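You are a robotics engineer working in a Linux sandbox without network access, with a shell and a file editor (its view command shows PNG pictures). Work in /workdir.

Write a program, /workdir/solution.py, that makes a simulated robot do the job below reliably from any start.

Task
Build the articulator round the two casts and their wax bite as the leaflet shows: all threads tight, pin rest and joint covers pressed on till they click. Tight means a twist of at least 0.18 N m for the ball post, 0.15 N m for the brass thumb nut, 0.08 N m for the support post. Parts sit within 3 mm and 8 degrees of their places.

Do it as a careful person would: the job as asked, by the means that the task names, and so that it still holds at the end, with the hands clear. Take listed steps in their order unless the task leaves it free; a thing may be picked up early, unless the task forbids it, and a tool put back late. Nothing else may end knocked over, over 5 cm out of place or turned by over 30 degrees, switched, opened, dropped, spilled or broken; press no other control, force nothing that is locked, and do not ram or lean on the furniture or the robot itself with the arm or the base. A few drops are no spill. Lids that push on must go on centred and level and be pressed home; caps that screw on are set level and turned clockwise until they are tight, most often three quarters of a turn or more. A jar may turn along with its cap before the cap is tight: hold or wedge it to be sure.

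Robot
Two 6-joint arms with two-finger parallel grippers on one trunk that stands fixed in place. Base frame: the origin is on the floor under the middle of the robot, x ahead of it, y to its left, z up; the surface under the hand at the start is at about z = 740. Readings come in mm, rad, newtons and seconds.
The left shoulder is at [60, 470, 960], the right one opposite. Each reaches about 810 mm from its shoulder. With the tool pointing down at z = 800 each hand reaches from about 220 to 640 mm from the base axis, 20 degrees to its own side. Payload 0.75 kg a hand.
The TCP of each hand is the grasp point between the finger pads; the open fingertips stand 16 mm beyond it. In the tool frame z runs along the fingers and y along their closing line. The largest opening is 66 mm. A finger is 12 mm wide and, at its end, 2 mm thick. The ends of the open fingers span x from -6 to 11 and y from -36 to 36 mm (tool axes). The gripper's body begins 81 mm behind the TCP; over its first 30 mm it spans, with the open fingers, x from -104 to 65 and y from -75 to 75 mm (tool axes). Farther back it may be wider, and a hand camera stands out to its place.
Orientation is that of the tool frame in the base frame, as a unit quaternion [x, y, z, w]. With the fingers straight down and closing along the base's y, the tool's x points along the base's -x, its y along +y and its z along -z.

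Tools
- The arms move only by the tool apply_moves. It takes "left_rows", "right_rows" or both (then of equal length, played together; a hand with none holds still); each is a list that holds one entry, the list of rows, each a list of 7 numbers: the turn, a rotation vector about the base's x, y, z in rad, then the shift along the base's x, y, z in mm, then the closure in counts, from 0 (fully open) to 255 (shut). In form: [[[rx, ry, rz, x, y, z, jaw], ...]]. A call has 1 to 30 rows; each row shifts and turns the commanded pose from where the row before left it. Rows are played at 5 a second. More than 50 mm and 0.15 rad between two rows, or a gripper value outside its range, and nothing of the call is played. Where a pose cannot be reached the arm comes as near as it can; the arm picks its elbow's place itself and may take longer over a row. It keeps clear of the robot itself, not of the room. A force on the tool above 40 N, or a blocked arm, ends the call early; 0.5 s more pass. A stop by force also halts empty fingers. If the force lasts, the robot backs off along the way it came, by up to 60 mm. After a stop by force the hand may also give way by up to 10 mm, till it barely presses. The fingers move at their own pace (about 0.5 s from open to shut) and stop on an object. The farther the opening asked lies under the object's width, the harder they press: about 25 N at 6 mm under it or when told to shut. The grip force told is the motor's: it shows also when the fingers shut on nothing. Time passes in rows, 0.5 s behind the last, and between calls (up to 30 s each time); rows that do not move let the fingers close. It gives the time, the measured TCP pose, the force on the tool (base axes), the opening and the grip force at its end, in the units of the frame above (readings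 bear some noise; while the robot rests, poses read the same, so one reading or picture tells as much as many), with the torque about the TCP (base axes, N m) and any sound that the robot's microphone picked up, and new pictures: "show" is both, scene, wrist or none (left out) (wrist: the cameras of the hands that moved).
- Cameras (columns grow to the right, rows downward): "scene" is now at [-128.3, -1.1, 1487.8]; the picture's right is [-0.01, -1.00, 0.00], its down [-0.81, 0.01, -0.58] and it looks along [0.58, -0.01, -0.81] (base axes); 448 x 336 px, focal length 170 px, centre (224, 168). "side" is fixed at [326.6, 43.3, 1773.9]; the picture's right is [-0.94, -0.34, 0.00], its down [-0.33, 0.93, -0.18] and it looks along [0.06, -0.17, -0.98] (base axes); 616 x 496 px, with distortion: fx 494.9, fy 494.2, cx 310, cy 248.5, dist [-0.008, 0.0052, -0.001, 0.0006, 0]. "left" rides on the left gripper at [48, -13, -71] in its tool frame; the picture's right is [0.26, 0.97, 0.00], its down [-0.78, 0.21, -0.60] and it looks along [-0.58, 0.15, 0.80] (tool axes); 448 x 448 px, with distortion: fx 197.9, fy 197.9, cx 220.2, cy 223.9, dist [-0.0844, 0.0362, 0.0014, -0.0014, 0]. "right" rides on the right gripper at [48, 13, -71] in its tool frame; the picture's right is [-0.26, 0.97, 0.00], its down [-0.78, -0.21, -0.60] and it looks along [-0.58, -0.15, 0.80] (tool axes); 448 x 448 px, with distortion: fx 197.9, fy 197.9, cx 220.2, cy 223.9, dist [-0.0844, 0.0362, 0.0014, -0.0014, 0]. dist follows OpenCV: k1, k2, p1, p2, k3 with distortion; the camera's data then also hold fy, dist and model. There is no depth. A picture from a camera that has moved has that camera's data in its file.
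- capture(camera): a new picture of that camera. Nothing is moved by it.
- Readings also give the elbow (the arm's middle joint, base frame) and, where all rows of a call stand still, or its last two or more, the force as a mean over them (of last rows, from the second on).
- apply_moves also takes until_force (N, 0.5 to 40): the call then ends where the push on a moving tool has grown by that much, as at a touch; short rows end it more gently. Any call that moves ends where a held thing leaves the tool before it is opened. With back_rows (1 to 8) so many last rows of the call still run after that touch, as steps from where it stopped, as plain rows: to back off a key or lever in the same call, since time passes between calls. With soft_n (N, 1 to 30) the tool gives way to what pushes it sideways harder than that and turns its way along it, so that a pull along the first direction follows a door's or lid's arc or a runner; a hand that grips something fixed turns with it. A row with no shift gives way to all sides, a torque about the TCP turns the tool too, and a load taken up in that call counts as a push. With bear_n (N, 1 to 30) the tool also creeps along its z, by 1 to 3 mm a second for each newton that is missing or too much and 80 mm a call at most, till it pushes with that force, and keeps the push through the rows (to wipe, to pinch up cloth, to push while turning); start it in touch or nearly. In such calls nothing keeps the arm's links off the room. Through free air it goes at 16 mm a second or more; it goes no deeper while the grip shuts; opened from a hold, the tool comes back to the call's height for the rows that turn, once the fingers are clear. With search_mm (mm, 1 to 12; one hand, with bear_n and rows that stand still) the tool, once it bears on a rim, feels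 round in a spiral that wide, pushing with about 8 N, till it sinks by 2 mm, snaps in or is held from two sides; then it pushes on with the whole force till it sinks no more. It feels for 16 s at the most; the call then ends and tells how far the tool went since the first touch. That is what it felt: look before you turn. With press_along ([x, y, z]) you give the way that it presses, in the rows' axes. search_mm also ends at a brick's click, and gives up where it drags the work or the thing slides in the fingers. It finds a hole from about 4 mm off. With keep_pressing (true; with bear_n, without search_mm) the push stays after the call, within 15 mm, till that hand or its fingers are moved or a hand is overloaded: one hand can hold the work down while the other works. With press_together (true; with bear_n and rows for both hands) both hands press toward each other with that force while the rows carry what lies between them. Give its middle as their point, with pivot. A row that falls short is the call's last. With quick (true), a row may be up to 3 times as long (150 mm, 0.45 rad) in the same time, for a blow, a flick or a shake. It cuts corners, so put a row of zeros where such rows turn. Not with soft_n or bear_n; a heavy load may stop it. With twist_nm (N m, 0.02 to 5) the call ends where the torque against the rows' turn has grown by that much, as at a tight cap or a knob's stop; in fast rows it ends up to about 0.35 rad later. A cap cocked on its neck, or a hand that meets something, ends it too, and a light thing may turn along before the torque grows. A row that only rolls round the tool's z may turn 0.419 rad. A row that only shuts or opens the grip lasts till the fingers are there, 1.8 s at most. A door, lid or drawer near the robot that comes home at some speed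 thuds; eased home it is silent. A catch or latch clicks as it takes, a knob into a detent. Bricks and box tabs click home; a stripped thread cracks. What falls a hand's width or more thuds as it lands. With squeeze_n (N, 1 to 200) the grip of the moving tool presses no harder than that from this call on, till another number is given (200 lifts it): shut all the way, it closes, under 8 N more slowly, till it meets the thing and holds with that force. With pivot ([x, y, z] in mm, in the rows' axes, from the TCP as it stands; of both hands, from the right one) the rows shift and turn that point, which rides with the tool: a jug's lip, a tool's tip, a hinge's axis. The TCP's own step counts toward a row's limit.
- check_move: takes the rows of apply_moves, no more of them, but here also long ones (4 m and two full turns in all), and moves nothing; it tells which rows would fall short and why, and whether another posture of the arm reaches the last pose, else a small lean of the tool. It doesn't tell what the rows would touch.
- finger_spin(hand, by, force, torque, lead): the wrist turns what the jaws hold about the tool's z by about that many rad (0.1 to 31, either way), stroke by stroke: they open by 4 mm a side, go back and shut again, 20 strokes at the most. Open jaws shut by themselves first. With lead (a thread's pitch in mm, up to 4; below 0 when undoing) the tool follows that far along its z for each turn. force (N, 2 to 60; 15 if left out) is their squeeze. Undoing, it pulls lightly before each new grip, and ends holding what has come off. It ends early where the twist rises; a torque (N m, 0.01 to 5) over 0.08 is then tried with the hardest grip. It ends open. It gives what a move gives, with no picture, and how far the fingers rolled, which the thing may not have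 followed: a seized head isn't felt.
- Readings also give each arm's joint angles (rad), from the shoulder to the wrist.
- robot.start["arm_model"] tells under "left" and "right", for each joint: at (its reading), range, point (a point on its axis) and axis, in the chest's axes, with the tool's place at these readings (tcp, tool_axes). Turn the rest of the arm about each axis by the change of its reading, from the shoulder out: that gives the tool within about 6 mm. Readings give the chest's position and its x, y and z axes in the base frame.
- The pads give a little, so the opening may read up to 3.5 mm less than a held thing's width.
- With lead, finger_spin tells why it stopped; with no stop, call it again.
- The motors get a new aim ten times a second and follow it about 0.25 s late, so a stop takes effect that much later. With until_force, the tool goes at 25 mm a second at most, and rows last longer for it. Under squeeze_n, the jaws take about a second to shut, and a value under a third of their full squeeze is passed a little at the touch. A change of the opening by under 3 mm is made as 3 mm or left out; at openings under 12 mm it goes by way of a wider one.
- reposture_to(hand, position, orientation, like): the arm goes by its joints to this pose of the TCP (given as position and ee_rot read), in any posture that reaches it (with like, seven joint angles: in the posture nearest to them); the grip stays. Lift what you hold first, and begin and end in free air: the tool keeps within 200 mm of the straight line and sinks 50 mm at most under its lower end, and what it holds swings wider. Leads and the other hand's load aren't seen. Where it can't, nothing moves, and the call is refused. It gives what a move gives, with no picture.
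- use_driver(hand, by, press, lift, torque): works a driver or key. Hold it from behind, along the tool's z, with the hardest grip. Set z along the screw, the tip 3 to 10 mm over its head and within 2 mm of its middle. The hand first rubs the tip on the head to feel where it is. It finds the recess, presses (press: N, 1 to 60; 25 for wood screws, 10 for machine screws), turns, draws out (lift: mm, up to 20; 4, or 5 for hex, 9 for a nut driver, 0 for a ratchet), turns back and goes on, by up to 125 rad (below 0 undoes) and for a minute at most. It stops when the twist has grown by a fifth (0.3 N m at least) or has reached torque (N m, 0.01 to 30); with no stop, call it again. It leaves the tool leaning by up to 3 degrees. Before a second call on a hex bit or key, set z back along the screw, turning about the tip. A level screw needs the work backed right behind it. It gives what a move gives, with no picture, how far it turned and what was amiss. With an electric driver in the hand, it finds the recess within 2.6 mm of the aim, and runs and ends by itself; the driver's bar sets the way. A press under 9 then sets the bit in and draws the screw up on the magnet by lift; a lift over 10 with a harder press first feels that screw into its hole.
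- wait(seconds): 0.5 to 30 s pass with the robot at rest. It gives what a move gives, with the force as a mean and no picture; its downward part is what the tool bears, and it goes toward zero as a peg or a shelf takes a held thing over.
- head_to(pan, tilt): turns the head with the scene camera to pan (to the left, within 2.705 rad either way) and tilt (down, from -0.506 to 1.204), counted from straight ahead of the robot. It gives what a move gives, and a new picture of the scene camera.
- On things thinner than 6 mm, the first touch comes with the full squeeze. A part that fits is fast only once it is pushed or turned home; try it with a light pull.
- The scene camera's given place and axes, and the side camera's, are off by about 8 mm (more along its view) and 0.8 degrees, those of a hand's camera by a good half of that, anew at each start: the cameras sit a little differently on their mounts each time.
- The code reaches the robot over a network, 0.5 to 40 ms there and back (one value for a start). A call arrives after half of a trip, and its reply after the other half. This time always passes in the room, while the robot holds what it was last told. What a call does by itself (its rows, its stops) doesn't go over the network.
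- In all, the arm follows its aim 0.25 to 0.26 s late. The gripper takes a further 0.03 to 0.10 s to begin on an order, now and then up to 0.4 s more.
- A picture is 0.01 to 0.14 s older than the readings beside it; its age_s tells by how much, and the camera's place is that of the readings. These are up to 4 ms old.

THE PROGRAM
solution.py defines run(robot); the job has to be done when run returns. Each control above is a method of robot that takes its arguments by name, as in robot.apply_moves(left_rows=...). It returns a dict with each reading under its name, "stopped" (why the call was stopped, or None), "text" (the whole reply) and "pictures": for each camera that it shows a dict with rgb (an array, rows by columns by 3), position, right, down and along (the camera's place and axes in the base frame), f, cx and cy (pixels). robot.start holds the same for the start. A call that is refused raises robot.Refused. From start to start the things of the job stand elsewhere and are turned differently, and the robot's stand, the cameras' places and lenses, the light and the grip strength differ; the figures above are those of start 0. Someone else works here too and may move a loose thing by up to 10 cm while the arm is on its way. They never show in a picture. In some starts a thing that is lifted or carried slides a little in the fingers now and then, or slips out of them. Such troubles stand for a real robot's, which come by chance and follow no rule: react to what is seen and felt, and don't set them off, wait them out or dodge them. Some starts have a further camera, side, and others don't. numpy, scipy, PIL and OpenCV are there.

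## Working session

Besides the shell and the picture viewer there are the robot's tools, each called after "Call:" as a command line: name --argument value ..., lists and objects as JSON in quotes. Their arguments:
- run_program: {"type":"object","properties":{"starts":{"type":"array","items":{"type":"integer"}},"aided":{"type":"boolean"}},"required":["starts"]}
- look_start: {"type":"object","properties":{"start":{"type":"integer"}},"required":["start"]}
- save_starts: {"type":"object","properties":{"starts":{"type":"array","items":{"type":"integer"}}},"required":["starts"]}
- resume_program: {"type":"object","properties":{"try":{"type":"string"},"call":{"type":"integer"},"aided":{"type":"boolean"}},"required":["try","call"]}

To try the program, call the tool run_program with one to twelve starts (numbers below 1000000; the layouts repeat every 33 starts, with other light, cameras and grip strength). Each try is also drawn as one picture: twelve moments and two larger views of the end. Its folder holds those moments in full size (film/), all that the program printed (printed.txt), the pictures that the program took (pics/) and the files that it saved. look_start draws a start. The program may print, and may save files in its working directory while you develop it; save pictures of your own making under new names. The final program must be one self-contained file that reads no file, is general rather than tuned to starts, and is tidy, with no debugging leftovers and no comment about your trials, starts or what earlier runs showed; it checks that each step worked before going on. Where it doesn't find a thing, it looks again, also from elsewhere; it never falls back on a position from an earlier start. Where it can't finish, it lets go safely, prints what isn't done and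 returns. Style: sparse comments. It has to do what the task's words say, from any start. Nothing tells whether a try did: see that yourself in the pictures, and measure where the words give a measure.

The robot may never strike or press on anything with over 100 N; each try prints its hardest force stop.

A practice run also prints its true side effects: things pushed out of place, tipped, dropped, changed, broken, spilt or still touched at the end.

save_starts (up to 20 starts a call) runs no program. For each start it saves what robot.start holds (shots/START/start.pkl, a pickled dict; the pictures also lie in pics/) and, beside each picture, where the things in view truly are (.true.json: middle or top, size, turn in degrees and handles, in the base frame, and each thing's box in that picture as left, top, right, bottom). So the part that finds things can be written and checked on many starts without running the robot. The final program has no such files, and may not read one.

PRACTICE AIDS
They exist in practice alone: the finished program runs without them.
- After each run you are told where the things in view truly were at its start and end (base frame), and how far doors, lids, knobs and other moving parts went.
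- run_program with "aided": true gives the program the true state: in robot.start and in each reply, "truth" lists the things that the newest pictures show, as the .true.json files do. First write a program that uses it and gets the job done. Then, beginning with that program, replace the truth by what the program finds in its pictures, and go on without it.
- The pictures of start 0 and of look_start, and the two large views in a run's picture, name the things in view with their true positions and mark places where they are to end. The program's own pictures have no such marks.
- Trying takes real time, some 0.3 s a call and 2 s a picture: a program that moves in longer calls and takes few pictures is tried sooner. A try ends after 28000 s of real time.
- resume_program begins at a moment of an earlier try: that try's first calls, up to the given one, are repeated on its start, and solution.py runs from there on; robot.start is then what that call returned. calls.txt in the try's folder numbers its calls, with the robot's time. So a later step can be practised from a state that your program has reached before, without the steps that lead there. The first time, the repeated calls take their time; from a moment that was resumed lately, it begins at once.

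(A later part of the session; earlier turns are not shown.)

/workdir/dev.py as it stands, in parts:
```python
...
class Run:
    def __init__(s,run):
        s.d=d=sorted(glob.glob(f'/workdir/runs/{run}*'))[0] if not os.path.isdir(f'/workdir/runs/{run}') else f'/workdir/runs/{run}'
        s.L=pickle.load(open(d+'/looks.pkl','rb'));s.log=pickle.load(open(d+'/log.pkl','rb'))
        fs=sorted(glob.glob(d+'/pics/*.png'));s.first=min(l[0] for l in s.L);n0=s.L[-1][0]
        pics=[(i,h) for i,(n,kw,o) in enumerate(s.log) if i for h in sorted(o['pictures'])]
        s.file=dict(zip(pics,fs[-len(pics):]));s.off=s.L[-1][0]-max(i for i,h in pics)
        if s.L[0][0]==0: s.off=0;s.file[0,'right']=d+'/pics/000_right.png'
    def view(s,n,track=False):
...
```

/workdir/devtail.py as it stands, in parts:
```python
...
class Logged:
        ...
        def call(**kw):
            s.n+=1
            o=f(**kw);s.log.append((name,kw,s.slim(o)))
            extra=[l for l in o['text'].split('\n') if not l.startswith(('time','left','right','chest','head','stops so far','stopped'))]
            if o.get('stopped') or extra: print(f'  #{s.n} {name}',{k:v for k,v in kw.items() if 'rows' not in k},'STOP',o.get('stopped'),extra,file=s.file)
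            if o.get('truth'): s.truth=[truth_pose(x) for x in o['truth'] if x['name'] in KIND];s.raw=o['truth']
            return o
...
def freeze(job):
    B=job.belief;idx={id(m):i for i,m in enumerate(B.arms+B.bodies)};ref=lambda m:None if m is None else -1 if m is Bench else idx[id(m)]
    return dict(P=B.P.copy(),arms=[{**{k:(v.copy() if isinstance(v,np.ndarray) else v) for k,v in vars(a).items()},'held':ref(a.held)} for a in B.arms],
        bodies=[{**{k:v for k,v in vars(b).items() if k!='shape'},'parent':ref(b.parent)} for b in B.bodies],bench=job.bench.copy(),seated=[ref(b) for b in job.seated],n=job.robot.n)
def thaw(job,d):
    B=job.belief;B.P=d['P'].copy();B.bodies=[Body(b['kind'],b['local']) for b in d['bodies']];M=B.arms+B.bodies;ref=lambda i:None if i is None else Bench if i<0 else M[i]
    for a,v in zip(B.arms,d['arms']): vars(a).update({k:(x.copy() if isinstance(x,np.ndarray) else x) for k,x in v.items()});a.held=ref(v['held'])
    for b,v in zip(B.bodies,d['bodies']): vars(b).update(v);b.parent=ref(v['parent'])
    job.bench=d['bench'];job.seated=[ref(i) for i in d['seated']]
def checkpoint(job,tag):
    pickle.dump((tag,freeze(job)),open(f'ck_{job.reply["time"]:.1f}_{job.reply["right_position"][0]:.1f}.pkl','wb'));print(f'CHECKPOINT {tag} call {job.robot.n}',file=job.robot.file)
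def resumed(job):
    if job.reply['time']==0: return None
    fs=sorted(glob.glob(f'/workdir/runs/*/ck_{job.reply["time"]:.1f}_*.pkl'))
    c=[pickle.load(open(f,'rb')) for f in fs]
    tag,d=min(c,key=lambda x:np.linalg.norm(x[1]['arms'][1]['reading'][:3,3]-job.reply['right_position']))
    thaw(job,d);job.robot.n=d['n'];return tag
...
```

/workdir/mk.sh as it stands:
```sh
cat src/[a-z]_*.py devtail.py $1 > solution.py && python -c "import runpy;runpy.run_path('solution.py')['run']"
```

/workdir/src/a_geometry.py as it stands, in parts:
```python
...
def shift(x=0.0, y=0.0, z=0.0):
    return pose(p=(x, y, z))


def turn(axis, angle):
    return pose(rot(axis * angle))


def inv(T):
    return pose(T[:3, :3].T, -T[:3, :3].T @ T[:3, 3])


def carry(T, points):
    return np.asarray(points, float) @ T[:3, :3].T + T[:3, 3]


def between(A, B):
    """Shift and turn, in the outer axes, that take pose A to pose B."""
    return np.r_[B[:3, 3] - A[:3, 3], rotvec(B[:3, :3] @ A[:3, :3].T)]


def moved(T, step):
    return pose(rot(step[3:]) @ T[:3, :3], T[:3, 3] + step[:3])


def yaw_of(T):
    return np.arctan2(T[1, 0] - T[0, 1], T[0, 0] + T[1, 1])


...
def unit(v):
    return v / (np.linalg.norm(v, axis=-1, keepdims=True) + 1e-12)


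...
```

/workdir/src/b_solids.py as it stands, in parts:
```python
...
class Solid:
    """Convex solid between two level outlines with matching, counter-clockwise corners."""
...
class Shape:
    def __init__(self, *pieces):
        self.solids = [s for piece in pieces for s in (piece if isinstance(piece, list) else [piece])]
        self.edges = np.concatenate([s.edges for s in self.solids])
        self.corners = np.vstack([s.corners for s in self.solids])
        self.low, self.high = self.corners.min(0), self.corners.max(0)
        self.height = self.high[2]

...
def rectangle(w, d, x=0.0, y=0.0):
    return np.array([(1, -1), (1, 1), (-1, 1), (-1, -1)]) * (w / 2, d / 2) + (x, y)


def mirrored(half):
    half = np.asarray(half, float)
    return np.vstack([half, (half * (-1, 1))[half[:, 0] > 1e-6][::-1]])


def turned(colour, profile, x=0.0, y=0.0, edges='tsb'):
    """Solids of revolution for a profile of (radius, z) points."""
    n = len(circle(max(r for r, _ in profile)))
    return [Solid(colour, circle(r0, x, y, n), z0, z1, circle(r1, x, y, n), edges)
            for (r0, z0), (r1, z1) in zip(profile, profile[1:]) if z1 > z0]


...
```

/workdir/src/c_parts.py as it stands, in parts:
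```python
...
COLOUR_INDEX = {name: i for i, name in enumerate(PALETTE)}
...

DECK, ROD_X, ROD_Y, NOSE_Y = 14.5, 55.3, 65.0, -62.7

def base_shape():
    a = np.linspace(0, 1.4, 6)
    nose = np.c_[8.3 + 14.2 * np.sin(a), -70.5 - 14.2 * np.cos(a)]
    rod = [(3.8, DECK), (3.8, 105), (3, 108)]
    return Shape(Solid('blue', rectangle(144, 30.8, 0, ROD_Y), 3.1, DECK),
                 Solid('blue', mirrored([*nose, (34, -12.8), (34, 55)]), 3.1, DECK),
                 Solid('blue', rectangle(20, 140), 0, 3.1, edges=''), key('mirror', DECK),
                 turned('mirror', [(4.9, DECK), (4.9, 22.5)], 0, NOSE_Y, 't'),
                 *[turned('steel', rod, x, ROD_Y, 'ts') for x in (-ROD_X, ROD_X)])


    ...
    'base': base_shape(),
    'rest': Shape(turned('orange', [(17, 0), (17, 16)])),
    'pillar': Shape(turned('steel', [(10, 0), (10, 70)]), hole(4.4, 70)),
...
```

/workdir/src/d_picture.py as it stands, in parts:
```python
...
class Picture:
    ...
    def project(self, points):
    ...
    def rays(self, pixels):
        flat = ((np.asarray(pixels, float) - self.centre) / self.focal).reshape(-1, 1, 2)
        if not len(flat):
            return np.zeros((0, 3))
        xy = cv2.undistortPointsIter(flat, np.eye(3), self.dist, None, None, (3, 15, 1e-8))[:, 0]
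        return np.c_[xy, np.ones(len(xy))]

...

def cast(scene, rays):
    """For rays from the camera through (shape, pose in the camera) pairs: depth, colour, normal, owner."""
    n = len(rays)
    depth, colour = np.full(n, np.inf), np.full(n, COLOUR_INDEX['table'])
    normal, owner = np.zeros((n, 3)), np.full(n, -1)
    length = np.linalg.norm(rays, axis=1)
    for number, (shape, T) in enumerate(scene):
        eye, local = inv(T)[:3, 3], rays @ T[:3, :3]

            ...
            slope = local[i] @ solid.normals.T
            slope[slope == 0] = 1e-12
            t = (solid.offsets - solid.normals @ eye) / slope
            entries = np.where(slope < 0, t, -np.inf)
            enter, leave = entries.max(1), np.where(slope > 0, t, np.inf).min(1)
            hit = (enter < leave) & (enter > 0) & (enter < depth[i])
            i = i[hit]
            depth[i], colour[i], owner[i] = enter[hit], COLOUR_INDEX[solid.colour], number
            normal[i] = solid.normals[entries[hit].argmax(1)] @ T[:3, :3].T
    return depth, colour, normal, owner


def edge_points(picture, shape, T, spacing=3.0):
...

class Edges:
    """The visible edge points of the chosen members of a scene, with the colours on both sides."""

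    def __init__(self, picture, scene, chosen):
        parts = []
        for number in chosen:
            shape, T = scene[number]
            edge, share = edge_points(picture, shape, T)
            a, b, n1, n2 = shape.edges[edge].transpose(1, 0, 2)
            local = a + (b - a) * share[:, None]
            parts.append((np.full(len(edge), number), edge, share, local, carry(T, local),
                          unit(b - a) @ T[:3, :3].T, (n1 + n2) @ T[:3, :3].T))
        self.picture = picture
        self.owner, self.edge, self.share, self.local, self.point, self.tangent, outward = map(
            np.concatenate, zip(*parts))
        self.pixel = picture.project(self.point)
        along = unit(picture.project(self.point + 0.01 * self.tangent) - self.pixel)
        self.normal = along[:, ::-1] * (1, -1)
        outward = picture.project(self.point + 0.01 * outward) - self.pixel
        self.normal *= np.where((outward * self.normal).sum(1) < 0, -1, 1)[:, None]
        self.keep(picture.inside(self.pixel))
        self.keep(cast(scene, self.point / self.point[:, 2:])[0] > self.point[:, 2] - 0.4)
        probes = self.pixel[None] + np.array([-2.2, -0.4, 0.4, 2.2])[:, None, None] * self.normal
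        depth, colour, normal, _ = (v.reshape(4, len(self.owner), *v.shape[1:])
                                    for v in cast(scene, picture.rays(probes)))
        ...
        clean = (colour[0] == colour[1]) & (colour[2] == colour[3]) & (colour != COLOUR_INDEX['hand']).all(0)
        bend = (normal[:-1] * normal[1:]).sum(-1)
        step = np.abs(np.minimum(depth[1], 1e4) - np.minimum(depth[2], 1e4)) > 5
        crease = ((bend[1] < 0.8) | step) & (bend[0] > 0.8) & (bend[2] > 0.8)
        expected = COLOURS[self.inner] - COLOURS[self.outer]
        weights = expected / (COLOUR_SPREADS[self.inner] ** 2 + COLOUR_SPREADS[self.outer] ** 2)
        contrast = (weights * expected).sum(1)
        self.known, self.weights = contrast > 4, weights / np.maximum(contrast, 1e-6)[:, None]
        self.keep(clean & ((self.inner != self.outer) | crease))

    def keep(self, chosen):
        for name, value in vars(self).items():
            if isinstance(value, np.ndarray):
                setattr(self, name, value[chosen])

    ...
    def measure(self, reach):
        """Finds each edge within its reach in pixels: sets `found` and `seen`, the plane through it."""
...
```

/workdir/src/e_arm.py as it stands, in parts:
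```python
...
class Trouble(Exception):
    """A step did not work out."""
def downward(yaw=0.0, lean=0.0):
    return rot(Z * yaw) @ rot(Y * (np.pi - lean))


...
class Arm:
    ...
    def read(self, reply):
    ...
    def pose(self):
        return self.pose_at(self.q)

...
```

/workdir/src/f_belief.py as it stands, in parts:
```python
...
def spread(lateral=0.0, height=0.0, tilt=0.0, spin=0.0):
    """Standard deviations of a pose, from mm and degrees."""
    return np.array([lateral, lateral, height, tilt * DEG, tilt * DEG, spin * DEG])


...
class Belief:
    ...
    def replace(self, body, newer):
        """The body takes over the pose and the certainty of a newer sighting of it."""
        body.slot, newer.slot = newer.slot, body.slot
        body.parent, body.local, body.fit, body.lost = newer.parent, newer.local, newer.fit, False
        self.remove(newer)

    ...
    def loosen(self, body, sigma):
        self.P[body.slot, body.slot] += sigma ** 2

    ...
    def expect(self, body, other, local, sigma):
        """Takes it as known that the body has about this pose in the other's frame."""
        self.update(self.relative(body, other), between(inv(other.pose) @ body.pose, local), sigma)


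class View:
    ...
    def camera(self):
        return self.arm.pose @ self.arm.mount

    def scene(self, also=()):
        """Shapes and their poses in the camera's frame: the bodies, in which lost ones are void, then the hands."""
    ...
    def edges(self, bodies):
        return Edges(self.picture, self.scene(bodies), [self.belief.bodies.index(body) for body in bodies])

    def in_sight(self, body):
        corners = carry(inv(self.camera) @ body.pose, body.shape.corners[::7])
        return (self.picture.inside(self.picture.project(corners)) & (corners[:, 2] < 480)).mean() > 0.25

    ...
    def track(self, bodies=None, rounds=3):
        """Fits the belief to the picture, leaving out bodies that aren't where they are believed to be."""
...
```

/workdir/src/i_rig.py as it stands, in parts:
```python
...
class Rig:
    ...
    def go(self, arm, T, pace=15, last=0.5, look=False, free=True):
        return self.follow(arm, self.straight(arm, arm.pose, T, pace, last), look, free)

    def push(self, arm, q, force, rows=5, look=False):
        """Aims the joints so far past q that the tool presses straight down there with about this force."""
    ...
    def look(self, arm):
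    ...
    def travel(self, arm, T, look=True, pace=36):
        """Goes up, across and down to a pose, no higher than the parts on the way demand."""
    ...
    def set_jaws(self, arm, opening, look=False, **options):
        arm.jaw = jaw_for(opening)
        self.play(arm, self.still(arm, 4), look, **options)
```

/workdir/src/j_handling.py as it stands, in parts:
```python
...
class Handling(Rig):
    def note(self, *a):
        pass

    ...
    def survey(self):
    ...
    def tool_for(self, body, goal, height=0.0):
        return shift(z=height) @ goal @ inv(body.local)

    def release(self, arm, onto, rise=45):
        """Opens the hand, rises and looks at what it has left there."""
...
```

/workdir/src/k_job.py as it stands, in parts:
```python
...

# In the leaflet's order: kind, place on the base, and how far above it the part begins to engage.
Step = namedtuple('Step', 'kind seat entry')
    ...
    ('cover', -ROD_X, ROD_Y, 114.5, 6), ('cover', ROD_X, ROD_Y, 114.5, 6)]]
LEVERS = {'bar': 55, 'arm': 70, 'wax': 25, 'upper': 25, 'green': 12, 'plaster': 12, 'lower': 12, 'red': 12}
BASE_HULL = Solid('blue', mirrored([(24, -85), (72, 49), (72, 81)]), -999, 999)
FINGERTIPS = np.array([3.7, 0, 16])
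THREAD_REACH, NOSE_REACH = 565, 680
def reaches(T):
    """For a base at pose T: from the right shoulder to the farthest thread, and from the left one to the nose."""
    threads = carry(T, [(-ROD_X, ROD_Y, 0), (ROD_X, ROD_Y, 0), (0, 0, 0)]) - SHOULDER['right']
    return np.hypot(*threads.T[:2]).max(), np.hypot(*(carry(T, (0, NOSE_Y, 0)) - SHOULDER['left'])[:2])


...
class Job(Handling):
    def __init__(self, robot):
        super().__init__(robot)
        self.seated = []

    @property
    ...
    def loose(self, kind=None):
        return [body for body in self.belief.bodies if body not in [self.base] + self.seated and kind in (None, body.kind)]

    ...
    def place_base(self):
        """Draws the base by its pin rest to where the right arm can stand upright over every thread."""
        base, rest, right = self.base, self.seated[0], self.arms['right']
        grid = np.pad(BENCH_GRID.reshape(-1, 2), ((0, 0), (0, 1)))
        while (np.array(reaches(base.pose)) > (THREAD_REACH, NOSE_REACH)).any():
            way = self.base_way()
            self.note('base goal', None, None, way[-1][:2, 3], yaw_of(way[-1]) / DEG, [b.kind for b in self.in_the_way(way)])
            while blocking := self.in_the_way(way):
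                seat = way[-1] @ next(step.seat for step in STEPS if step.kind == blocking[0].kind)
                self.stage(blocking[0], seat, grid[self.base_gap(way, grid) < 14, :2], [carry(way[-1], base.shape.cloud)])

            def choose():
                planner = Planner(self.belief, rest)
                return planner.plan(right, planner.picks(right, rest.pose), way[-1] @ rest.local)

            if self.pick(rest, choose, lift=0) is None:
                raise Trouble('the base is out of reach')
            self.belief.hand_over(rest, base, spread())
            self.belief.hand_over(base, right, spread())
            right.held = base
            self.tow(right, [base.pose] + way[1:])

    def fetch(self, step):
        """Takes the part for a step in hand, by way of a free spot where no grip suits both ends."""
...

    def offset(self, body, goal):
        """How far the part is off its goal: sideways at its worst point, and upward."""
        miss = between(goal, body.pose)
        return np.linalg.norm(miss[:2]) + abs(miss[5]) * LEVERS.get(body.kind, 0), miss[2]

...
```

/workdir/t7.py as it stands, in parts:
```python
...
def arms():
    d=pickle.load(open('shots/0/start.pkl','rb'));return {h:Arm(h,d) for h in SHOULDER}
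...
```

View /workdir/v/a.png

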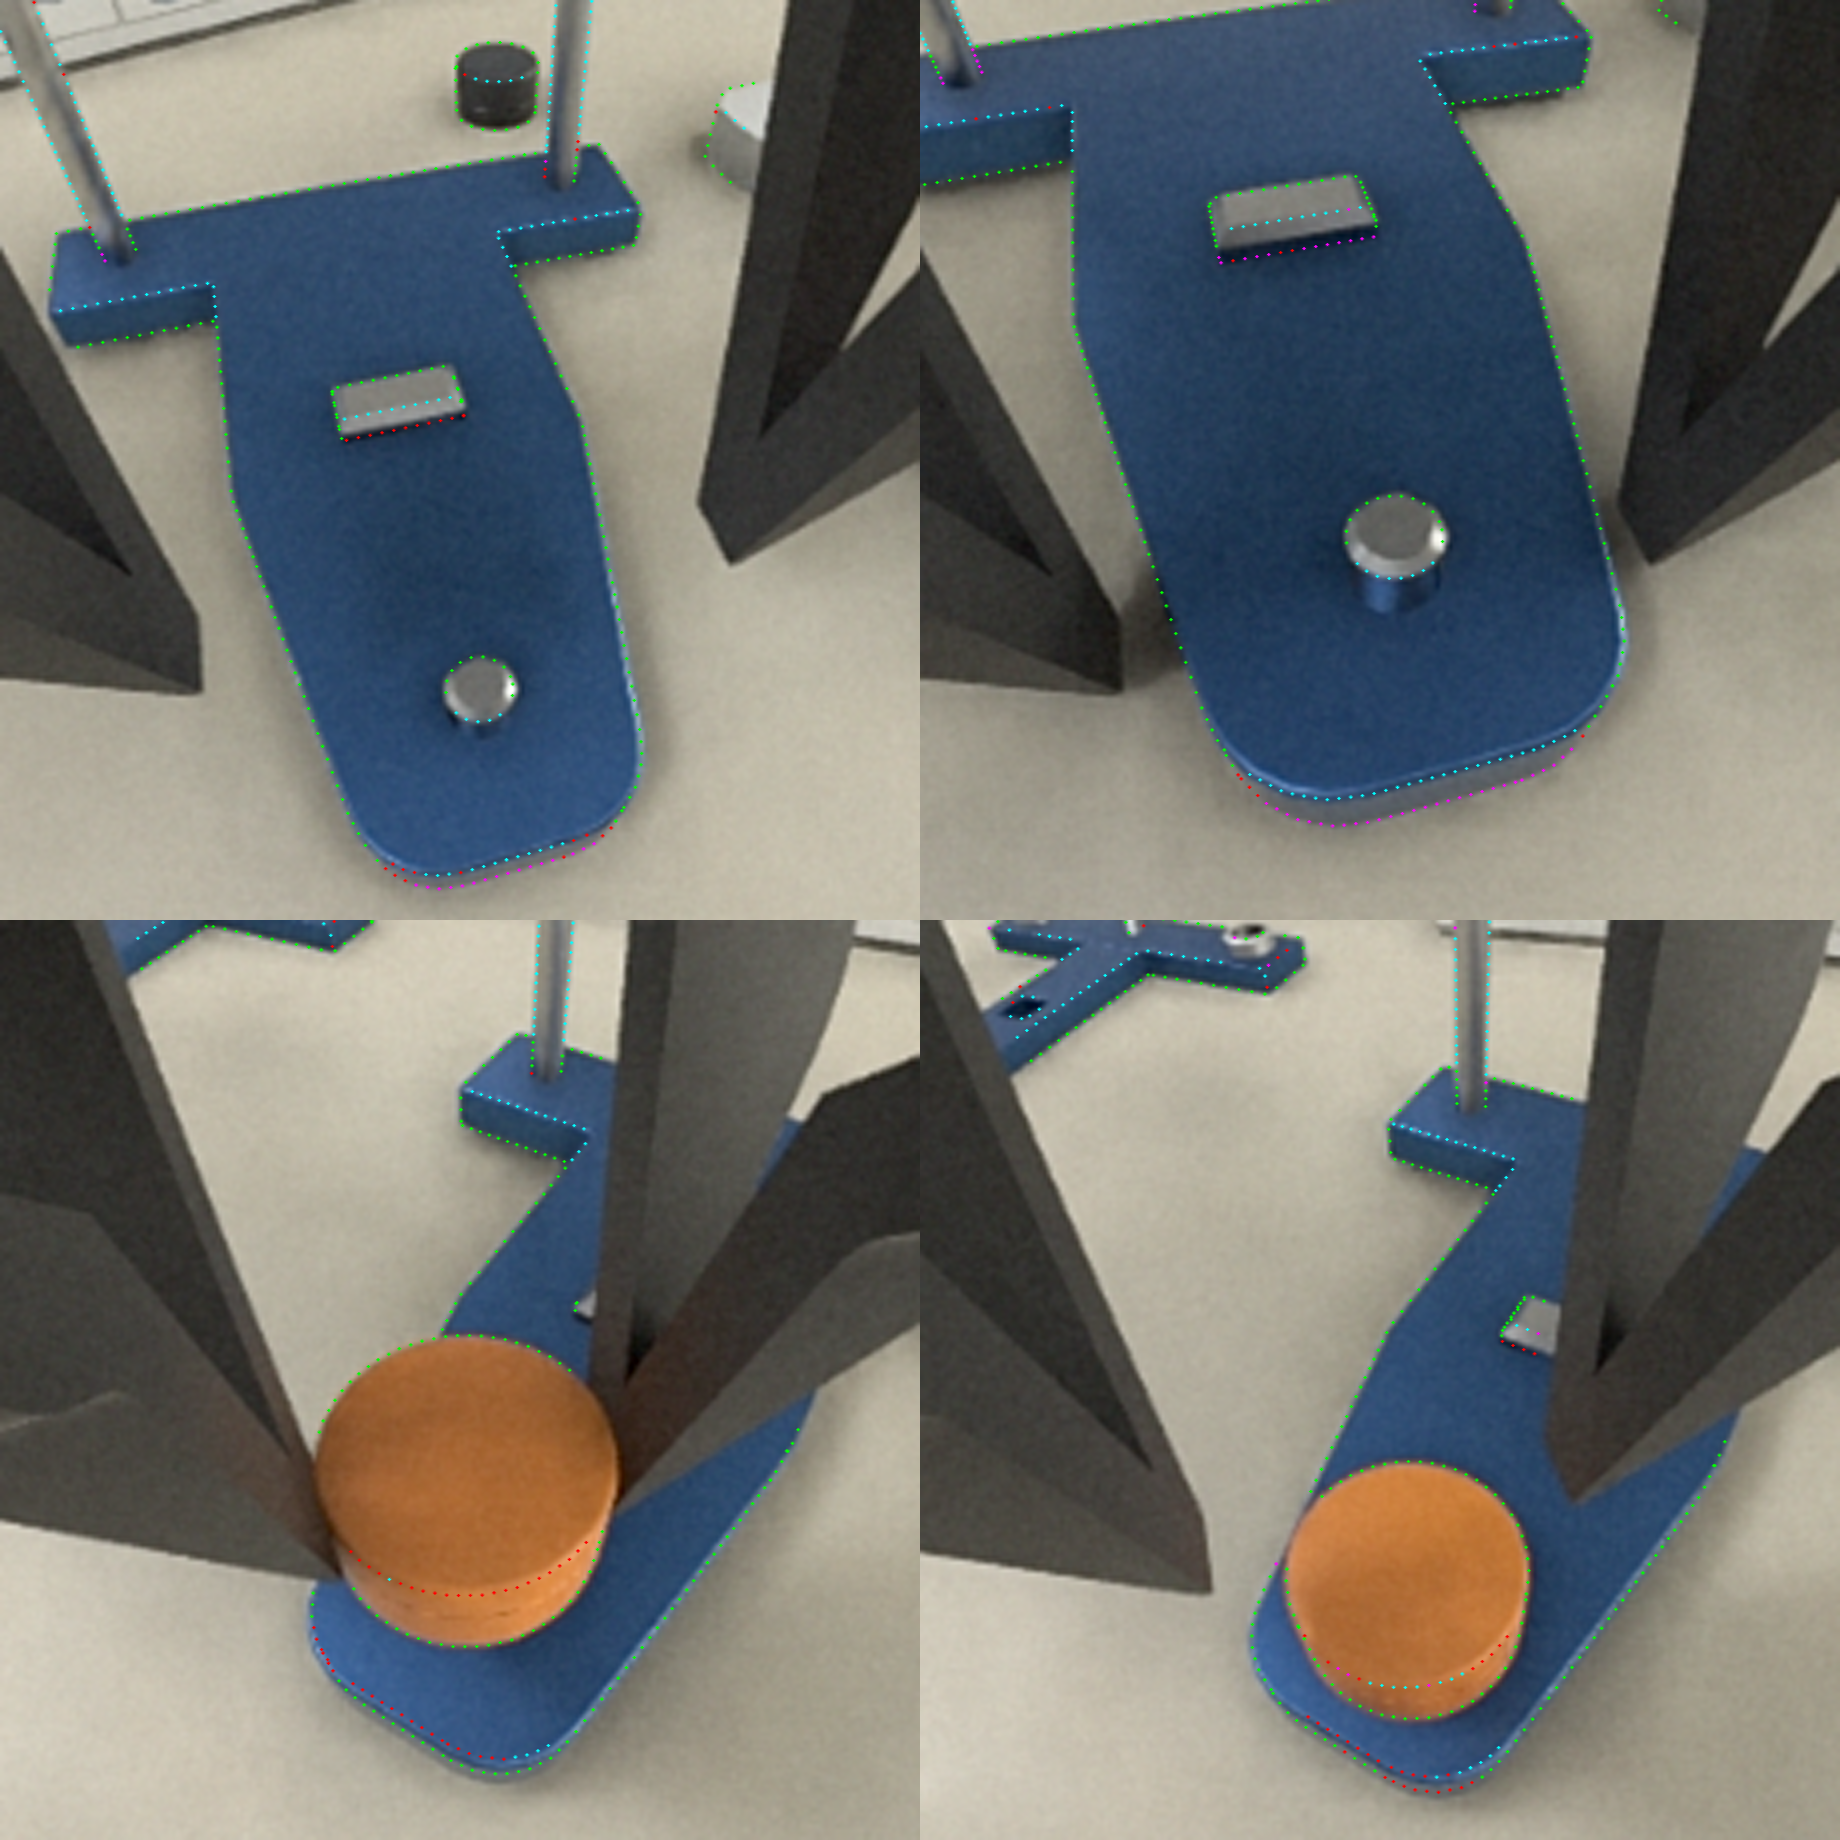

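```bash
cd /workdir && python - <<'E'
p='src/d_picture.py';s=open(p).read()
s=s.replace('''            normal[i] = solid.normals[entries[hit].argmax(1)] @ T[:3, :3].T
''','''            normal[i] = solid.normals[entries[hit].argmax(1)] @ T[:3, :3].T
            if solid.colour == 'blue':
                colour[i[-(normal[i] * rays[i]).sum(1) < GRAZING * length[i]]] = COLOUR_INDEX['table']
''')
s=s.replace('''def cast(scene, rays):''','''GRAZING = 0.3  # Seen more flatly than this, the glossy blue paint mirrors the bench.


def cast(scene, rays):''')
old=s[s.index("            local = a + (b - a) * share[:, None]\n"):s.index("        self.pixel = picture.project(self.point)\n")]
new='''            local = a + (b - a) * share[:, None]
            inset = rounding(inv(T)[:3, 3] - local, unit(b - a), n1, n2) * shape.fillet
            parts.append((np.full(len(edge), number), edge, share, inset @ T[:3, :3].T, carry(T, local),
                          unit(b - a) @ T[:3, :3].T, (n1 + n2) @ T[:3, :3].T))
        self.picture = picture
        self.owner, self.edge, self.share, self.inset, self.point, self.tangent, outward = map(
            np.concatenate, zip(*parts))
'''
s=s.replace(old,new)
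s=s.replace('''        self.keep(clean & ((self.inner != self.outer) | crease))
''','''        self.point += self.inset
        self.pixel = picture.project(self.point)
        self.keep(clean & ((self.inner != self.outer) | crease & (self.inner != COLOUR_INDEX['table'])))
''')
s=s.replace('''class Edges:''','''def rounding(sight, tangent, n1, n2):
    """How far a sharp edge appears shifted when it is rounded with a radius of one."""
    cos = (n1 * n2).sum(1, keepdims=True)
    across = unit(np.cross(sight, tangent))
    across *= np.sign((across * (n1 + n2)).sum(1, keepdims=True))
    crease = ((sight * n1).sum(1, keepdims=True) > 0) & ((sight * n2).sum(1, keepdims=True) > 0)
    return (cos < 0.8) * (np.where(crease, unit(n1 + n2), across) - (n1 + n2) / (1 + cos))


class Edges:''')
open(p,'w').write(s)
p='src/b_solids.py';s=open(p).read()
s=s.replace("    def __init__(self, *pieces):\n","    def __init__(self, *pieces, fillet=0.0):\n        self.fillet = fillet\n")
open(p,'w').write(s)
E
cat > refine.py <<'E'
# dev only: fits shape parameters to the pictures of earlier tries
from dev import *
from scipy.optimize import least_squares
def gather(runs,kind,far=200,most=60,where=None):
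    out=[]
    for run in runs:
        r=Run(run)
        for n,side,st,_ in r.L:
            if st is None or (n-r.off,side) not in r.file or not any(b['kind']==kind for b in st['bodies']): continue
            out.append((r,n))
    rng=np.random.default_rng(0);rng.shuffle(out);views=[]
    for r,n in out:
        v=r.view(n)
        near=[b for b in v.belief.bodies if b.kind==kind and not b.lost and v.in_sight(b) and np.linalg.norm(carry(b.pose,(0,0,b.shape.height/2))-v.camera[:3,3])<far and (where is None or where(b))]
        if not near: continue
        v.track()
        views+=[(v,b) for b in near if b.fit and b.fit>.5]
        if len(views)>=most:break
    return views
def refine(views,make,p0,sig=.5,rounds=3,free=spread(1,.25,.25,1)):
    names=list(p0);p=np.array([p0[k] for k in names],float);start=p.copy();sig=np.array([sig.get(k,.5) if isinstance(sig,dict) else sig for k in names])
    mk=lambda p:make(**dict(zip(names,p)))
    steps=[np.zeros(6) for _ in views];poses=[b.pose for v,b in views]
    for it in range(rounds):
        S=mk(p);dS=[mk(p+1e-3*e) for e in np.eye(len(p))];A=np.diag(sig**-2.);b_=-(p-start)/sig**2;back=[];tot=[];sw=[]
        for (v,body),T0,step in zip(views,poses,steps):
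            sc=v.scene();k=v.belief.bodies.index(body);W=moved(T0,step);T=inv(v.camera)@W;sc[k]=(S,T)
            E=Edges(v.picture,sc,[k])
            if len(E.owner)<15: back.append(None);continue
            E.measure(3. if it==0 else 2.)
            def pts(Sh):
                a,b,n1,n2=Sh.edges[E.edge].transpose(1,0,2);l=a+(b-a)*E.share[:,None]
                return carry(T,l+rounding(inv(T)[:3,3]-l,unit(b-a),n1,n2)*Sh.fillet)
            P=pts(S);g=E.plane/P[:,2:];miss=-(g*P).sum(1)
            Jp=np.array([((pts(d)-P)*g).sum(1)/1e-3 for d in dS]).T
            gw=g@v.camera[:3,:3].T;Jx=np.c_[gw,np.cross(carry(v.camera,P)-W[:3,3],gw),np.ones(len(P))]
            w=E.found*E.strength*np.where(E.known,1,.3)/.3**2/(1+E.found.sum()/80)/(1+(miss/(1.5 if it==0 else .6))**2)
            s=np.r_[free if body.parent is Bench else spread(1,1,1.5,1),.15]
            D=np.linalg.inv(Jx.T@(Jx*w[:,None])+np.diag(s**-2.));C=Jx.T@(Jp*w[:,None]);e=Jx.T@(w*miss)-np.r_[step,0]/s**2
            A+=Jp.T@(Jp*w[:,None])-C.T@D@C;b_+=Jp.T@(w*miss)-C.T@D@e;back.append((D,C,e));tot.append((E.found&(abs(miss)<.5)).mean())
        d=np.linalg.solve(A,b_);p+=d
        for st,x in zip(steps,back):
            if x: u=x[0]@(x[2]-x[1]@d);st+=u[:6];sw.append(u[6])
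    print(len(tot),'views good %.2f swell %.2f'%(np.mean(tot),np.mean(sw)),{k:(round(float(x),2),round(float(e),2)) for k,x,e in zip(names,p,np.sqrt(np.diag(np.linalg.inv(A))))})
    return dict(zip(names,p))
def base(bw=144,bd=30.8,by=65,z0=3.1,DECK=14.5,nx=8.3,nr=14.2,ny=-70.5,w=34,ky=-12.8,NOSE_Y=-62.7,sr=4.9,sz=22.5,ROD_X=55.3,ROD_Y=65,rr=3.8,rz=108,fillet=.3,kw=24.2,kd=10.4,kz=5,key_y=0):
    a = np.linspace(0, 1.4, 6);nose = np.c_[nx + nr * np.sin(a), ny - nr * np.cos(a)]
    rod = [(rr, DECK), (rr, rz-3), (rr-.8, rz)]
    return Shape(Solid('blue', rectangle(bw,bd, 0, by), z0, DECK),Solid('blue', mirrored([*nose, (w,ky), (w, 55)]), z0, DECK),
                 Solid('blue', rectangle(20, 140), 0, 3.1, edges=''), Solid('mirror',rectangle(kw,kd,0,key_y),DECK,DECK+3,edges=''),Solid('mirror',rectangle(kw,kd,0,key_y),DECK+3,DECK+kz,rectangle(kw-2,kd-2,0,key_y)),
                 turned('mirror', [(sr, DECK), (sr, sz)], 0, NOSE_Y, 't'),*[turned('steel', rod, x, ROD_Y, 'ts') for x in (-ROD_X, ROD_X)],fillet=fillet)
import inspect
def defaults(f): return {k:v.default for k,v in inspect.signature(f).parameters.items()}
def rest(r=17,h=16,fillet=.8): return Shape(turned('orange',[(r,0),(r,h)]),fillet=fillet)
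E
cat > t9.py <<'E'
from refine import *
R=['011','012','013']
refine(gather(R,'base',most=45,where=lambda b:b.parent is Bench),base,defaults(base),sig=dict(bw=.01,by=.01),rounds=4)
refine(gather(['011','013'],'rest'),rest,defaults(rest),rounds=4)
E
time python t9.py
```

```text
34 views good 0.83 swell -0.04 {'bw': (144.0, 0.01), 'bd': (31.49, 0.12), 'by': (65.0, 0.01), 'z0': (3.36, 0.09), 'DECK': (14.12, 0.09), 'nx': (8.45, 0.07), 'nr': (14.19, 0.1), 'ny': (-70.78, 0.12), 'w': (34.18, 0.03), 'ky': (-12.5, 0.18), 'NOSE_Y': (-62.92, 0.21), 'sr': (5.04, 0.07), 'sz': (22.7, 0.34), 'ROD_X': (55.45, 0.07), 'ROD_Y': (65.28, 0.2), 'rr': (3.85, 0.03), 'rz': (107.77, 0.15), 'fillet': (-0.29, 0.1), 'kw': (24.48, 0.15), 'kd': (10.33, 0.19), 'kz': (5.39, 0.19), 'key_y': (0.54, 0.24)}
22 views good 0.81 swell -0.00 {'r': (17.02, 0.03), 'h': (16.2, 0.08), 'fillet': (0.75, 0.08)}
real	0m11.325s
user	0m18.862s
sys	0m0.347s
```

```bash
cd /workdir && python - <<'E'
p='src/c_parts.py';s=open(p).read()
s=s.replace("DECK, ROD_X, ROD_Y, NOSE_Y = 14.5, 55.3, 65.0, -62.7","DECK, ROD_X, ROD_Y, NOSE_Y = 14.2, 55.3, 65.0, -63.0")
s=s.replace("8.3 + 14.2 * np.sin(a), -70.5 - 14.2 * np.cos(a)","8.45 + 14.2 * np.sin(a), -70.8 - 14.2 * np.cos(a)")
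s=s.replace("rectangle(144, 30.8, 0, ROD_Y), 3.1, DECK)","rectangle(144, 31.5, 0, ROD_Y), 3.3, DECK)").replace("(34, -12.8), (34, 55)]), 3.1, DECK)","(34.2, -12.5), (34.2, 55)]), 3.3, DECK)")
s=s.replace("turned('mirror', [(4.9, DECK), (4.9, 22.5)]","turned('mirror', [(5, DECK), (5, 22.6)]")
s=s.replace("Shape(turned('orange', [(17, 0), (17, 16)]))","Shape(turned('orange', [(17, 0), (17, 16.2)]), fillet=0.75)")
open(p,'w').write(s)

p='src/k_job.py';s=open(p).read()
a=s.index("# In the leaflet's order");b=s.index("LEVERS =")
s=s[:a]+'''# In the leaflet's order: the part, what guides it, its place over the base's deck and its way down once it has entered.
Step = namedtuple('Step', 'kind on seat entry')
STEPS = [Step(kind, on, shift(x, y, DECK + z), entry) for kind, on, x, y, z, entry in [
    ('rest', 'base', 0, NOSE_Y, 0, 8.5),
    ('pillar', 'base', -ROD_X, ROD_Y, 0, 93.5), ('pillar', 'base', ROD_X, ROD_Y, 0, 93.5),
    ('bar', 'base', 0, ROD_Y, 70, 23.5),
    ('ball', 'base', -ROD_X, ROD_Y, 82, 11.5), ('ball', 'base', ROD_X, ROD_Y, 82, 11.5),
    ('green', 'base', 0, 0, 0, 5), ('plaster', 'green', 0, 0, 10, 5), ('lower', 'plaster', 0, 0, 27, 5),
    ('wax', 'lower', 0, 1.5, 47, 4), ('upper', 'lower', 0, 0, 54, 4), ('plaster', 'upper', 0, 0, 78, 5),
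    ('red', 'plaster', 0, 0, 95, 5), ('arm', 'base', 0, 0, 105, 22.5),
    ('support', 'arm', 0, ROD_Y, 114.5, 9.5), ('nut', 'red', 0, 0, 114.5, 12.5), ('pin', 'arm', 0, NOSE_Y, 16, 110),
    ('cover', 'arm', -ROD_X, ROD_Y, 114.5, 6), ('cover', 'arm', ROD_X, ROD_Y, 114.5, 6)]]
TWISTS = {'ball': 0.27, 'nut': 0.23, 'support': 0.13}
CAPS = ('rest', 'cover')
'''+s[b:]
s=s.replace("        self.seated = []\n","        self.seated = {}\n")
s=s.replace("if body not in [self.base] + self.seated and","if body not in (self.base, *self.seated) and")
s=s.replace("base, rest, right = self.base, self.seated[0], self.arms['right']","base, rest, right = self.base, next(iter(self.seated)), self.arms['right']")
a=s.index('    def offset(')
s=s[:a]+'''    def goal(self, step, spin):
        """Where the part belongs, going by where the part that guides it has come to sit."""
        if step.on == 'base':
            return self.base.pose @ step.seat @ spin
        guide = [body for body in self.seated if body.kind == step.on][-1]
        return guide.pose @ inv(self.seated[guide]) @ step.seat @ spin

    def offset(self, body, goal):
        """How far the part is off its goal: sideways at its worst point, and upward."""
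        miss = between(goal, body.pose)
        return np.linalg.norm(miss[:2]) + abs(miss[5]) * LEVERS.get(body.kind, 0), miss[2]

    def insert(self, arm, step, spin):
        """Aims the held part over its seat and lets it down gently, till it has entered."""
        body = arm.held

        def tool(height):
            return self.tool_for(body, self.goal(step, spin), step.entry + height)

        self.travel(arm, tool(16))
        for _ in range(10):
            for tolerance in (0.4, 0.5, 0.6, 0.7, 0.8, 1.0, 1.3):
                self.go(arm, tool(2.5), pace=5, look=True)
                aside, height = self.offset(body, self.goal(step, spin))
                self.note('over', arm, body, aside, height - step.entry)
                if aside < tolerance and height < step.entry + 4:
                    break
            for depth, enough in ((3, 2.2), (5.5, 2.8)):
                self.go(arm, tool(-depth), pace=1.2, last=1.2, free=False)
                aside, height = self.offset(body, self.goal(step, spin))
                self.note('in', arm, body, aside, height - step.entry)
                if height < step.entry - enough:
                    return
            self.belief.loosen(body, spread(0.3, 0.3, 1, 1))
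            self.belief.loosen(self.base, spread(0.3, 0, 0, 0.2))
            self.go(arm, tool(7), pace=5, last=2)
        raise Trouble(f'the {step.kind} would not go on')

    def let_down(self, arm, step, spin):
        body = arm.held
        self.go(arm, self.tool_for(body, self.goal(step, spin), -2), pace=6, last=1.5, look=True, free=False)
        self.note('down', arm, body, *self.offset(body, self.goal(step, spin)))

    def screw(self, arm, step, spin):
        body = arm.held
        for _ in range(4):
            self.call('finger_spin', hand=arm.side, by=12, force=15, torque=TWISTS[step.kind], lead=1.25)
            arm.command = None
            self.note('spun', arm, body)
            break

    def press_home(self, arm, body):
        """Presses on a cap with shut fingertips, harder and harder, till it clicks."""
        R = downward(yaw_of(arm.pose @ turn(Y, np.pi)))

        def tool(height):
            return pose(R, carry(body.pose, (0, 0, body.shape.height + height)) - R @ FINGERTIPS)

        self.set_jaws(arm, 0)
        for height in (12, 4):
            self.go(arm, tool(height), look=True)
        self.go(arm, tool(-4), pace=1.5, last=1.5, free=False)
        for force in (6, 12, 17, 22, 26, 29):
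            if 'heard' in self.reply['text'] or self.reply['stopped']:
                break
            self.push(arm, arm.q, force)
            self.note('push', arm, body, force, between(tool(0), arm.pose)[:3])
        clicked = 'heard' in self.reply['text']
        self.push(arm, arm.q, 0, rows=3)
        self.go(arm, shift(z=25) @ arm.pose, last=4)
        self.set_jaws(arm, 45, look=True)
        self.look(arm)
        return clicked

    def fit(self, step):
        plan = self.fetch(step)
        arm, body = plan.arm, plan.arm.held
        self.insert(arm, step, plan.spin)
        self.let_down(arm, step, plan.spin)
        if step.kind in TWISTS:
            self.screw(arm, step, plan.spin)
        self.release(arm, self.base)
        if step.kind in CAPS:
            self.press_home(arm, body)
        self.note('SEATED', arm, body, *self.offset(body, self.goal(step, plan.spin)))
        self.seated[body] = step.seat @ plan.spin
        self.belief.expect(body, self.base, self.seated[body], spread(0.6, 3, 0.3, 2))
'''
open(p,'w').write(s)
p='devtail.py';s=open(p).read()
s=s.replace("seated=[ref(b) for b in job.seated]","seated=[(ref(b),T) for b,T in job.seated.items()]").replace("job.seated=[ref(i) for i in d['seated']]","job.seated={ref(x[0]):x[1] for x in d['seated'] if isinstance(x,tuple)}")
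open(p,'w').write(s)
E
cat > ex5.py <<'E'
UPTO=5
def main(robot):
    job=Job(robot);tag=resumed(job)
    if tag is None:
        job.survey();checkpoint(job,'surveyed')
    while len(job.seated)<UPTO:
        if job.seated and (np.array(reaches(job.base.pose)) > (THREAD_REACH, NOSE_REACH)).any():
            job.place_base();checkpoint(job,'based')
        job.fit(STEPS[len(job.seated)]);checkpoint(job,f'step {len(job.seated)}')
E
sh mk.sh ex5.py
```

```text
(no output)
```

Call:
resume_program --try "011_start8" --call 11 --aided true

```text
start 8: the program ran to its end; ended at 540 s after 175 calls; force stops 0; side effects: none; picture: runs/015_start8/film.png
truly, at the start (base frame, mm): articulator base middle [506.0, -162.0, 794.0], turned -95.0 degrees; pillar middle [528.0, 185.0, 781.0], turned -90.0 degrees; pillar middle [476.0, 185.0, 781.0], turned -90.0 degrees; cross bar middle [400.0, 37.0, 746.0], turned -106.0 degrees; green mounting plate middle [349.0, -412.0, 747.0], turned -80.0 degrees; plaster block middle [568.0, -308.0, 751.0], turned -88.0 degrees; lower cast middle [490.0, -389.0, 752.0], turned -77.0 degrees; wax bite middle [377.0, -301.0, 745.0], turned -56.0 degrees; upper cast middle [458.0, -298.0, 754.0], turned -88.0 degrees; plaster block middle [504.0, -504.0, 751.0], turned -99.0 degrees; red mounting plate middle [621.0, -436.0, 756.0], turned -88.0 degrees; upper arm middle [587.0, 63.0, 751.0], turned -90.0 degrees; guide pin middle [579.0, 186.0, 812.0], turned -90.0 degrees; ball post middle [475.0, 6.0, 758.0], turned -90.0 degrees; ball post middle [317.0, -133.0, 758.0], turned -89.0 degrees; pin rest middle [344.0, -205.0, 748.0], turned -102.0 degrees
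truly, at the end (base frame, mm): articulator base middle [388.0, -110.0, 794.0], turned -129.0 degrees; pillar middle [405.0, -194.0, 790.0], turned -178.0 degrees; pillar middle [474.0, -108.0, 790.0], turned -148.0 degrees; cross bar middle [440.0, -151.0, 831.0], turned -129.0 degrees; green mounting plate middle [349.0, -412.0, 747.0], turned -80.0 degrees; plaster block middle [568.0, -308.0, 751.0], turned -88.0 degrees; lower cast middle [490.0, -389.0, 752.0], turned -77.0 degrees; wax bite middle [377.0, -301.0, 745.0], turned -56.0 degrees; upper cast middle [458.0, -298.0, 754.0], turned -88.0 degrees; plaster block middle [504.0, -504.0, 751.0], turned -99.0 degrees; red mounting plate middle [621.0, -436.0, 756.0], turned -88.0 degrees; upper arm middle [587.0, 63.0, 751.0], turned -90.0 degrees; guide pin middle [579.0, 186.0, 812.0], turned -90.0 degrees; ball post middle [475.0, 6.0, 758.0], turned -90.0 degrees; ball post middle [474.0, -108.0, 858.0], turned 25.0 degrees; pin rest middle [340.0, -72.0, 763.0], turned -167.0 degrees
```

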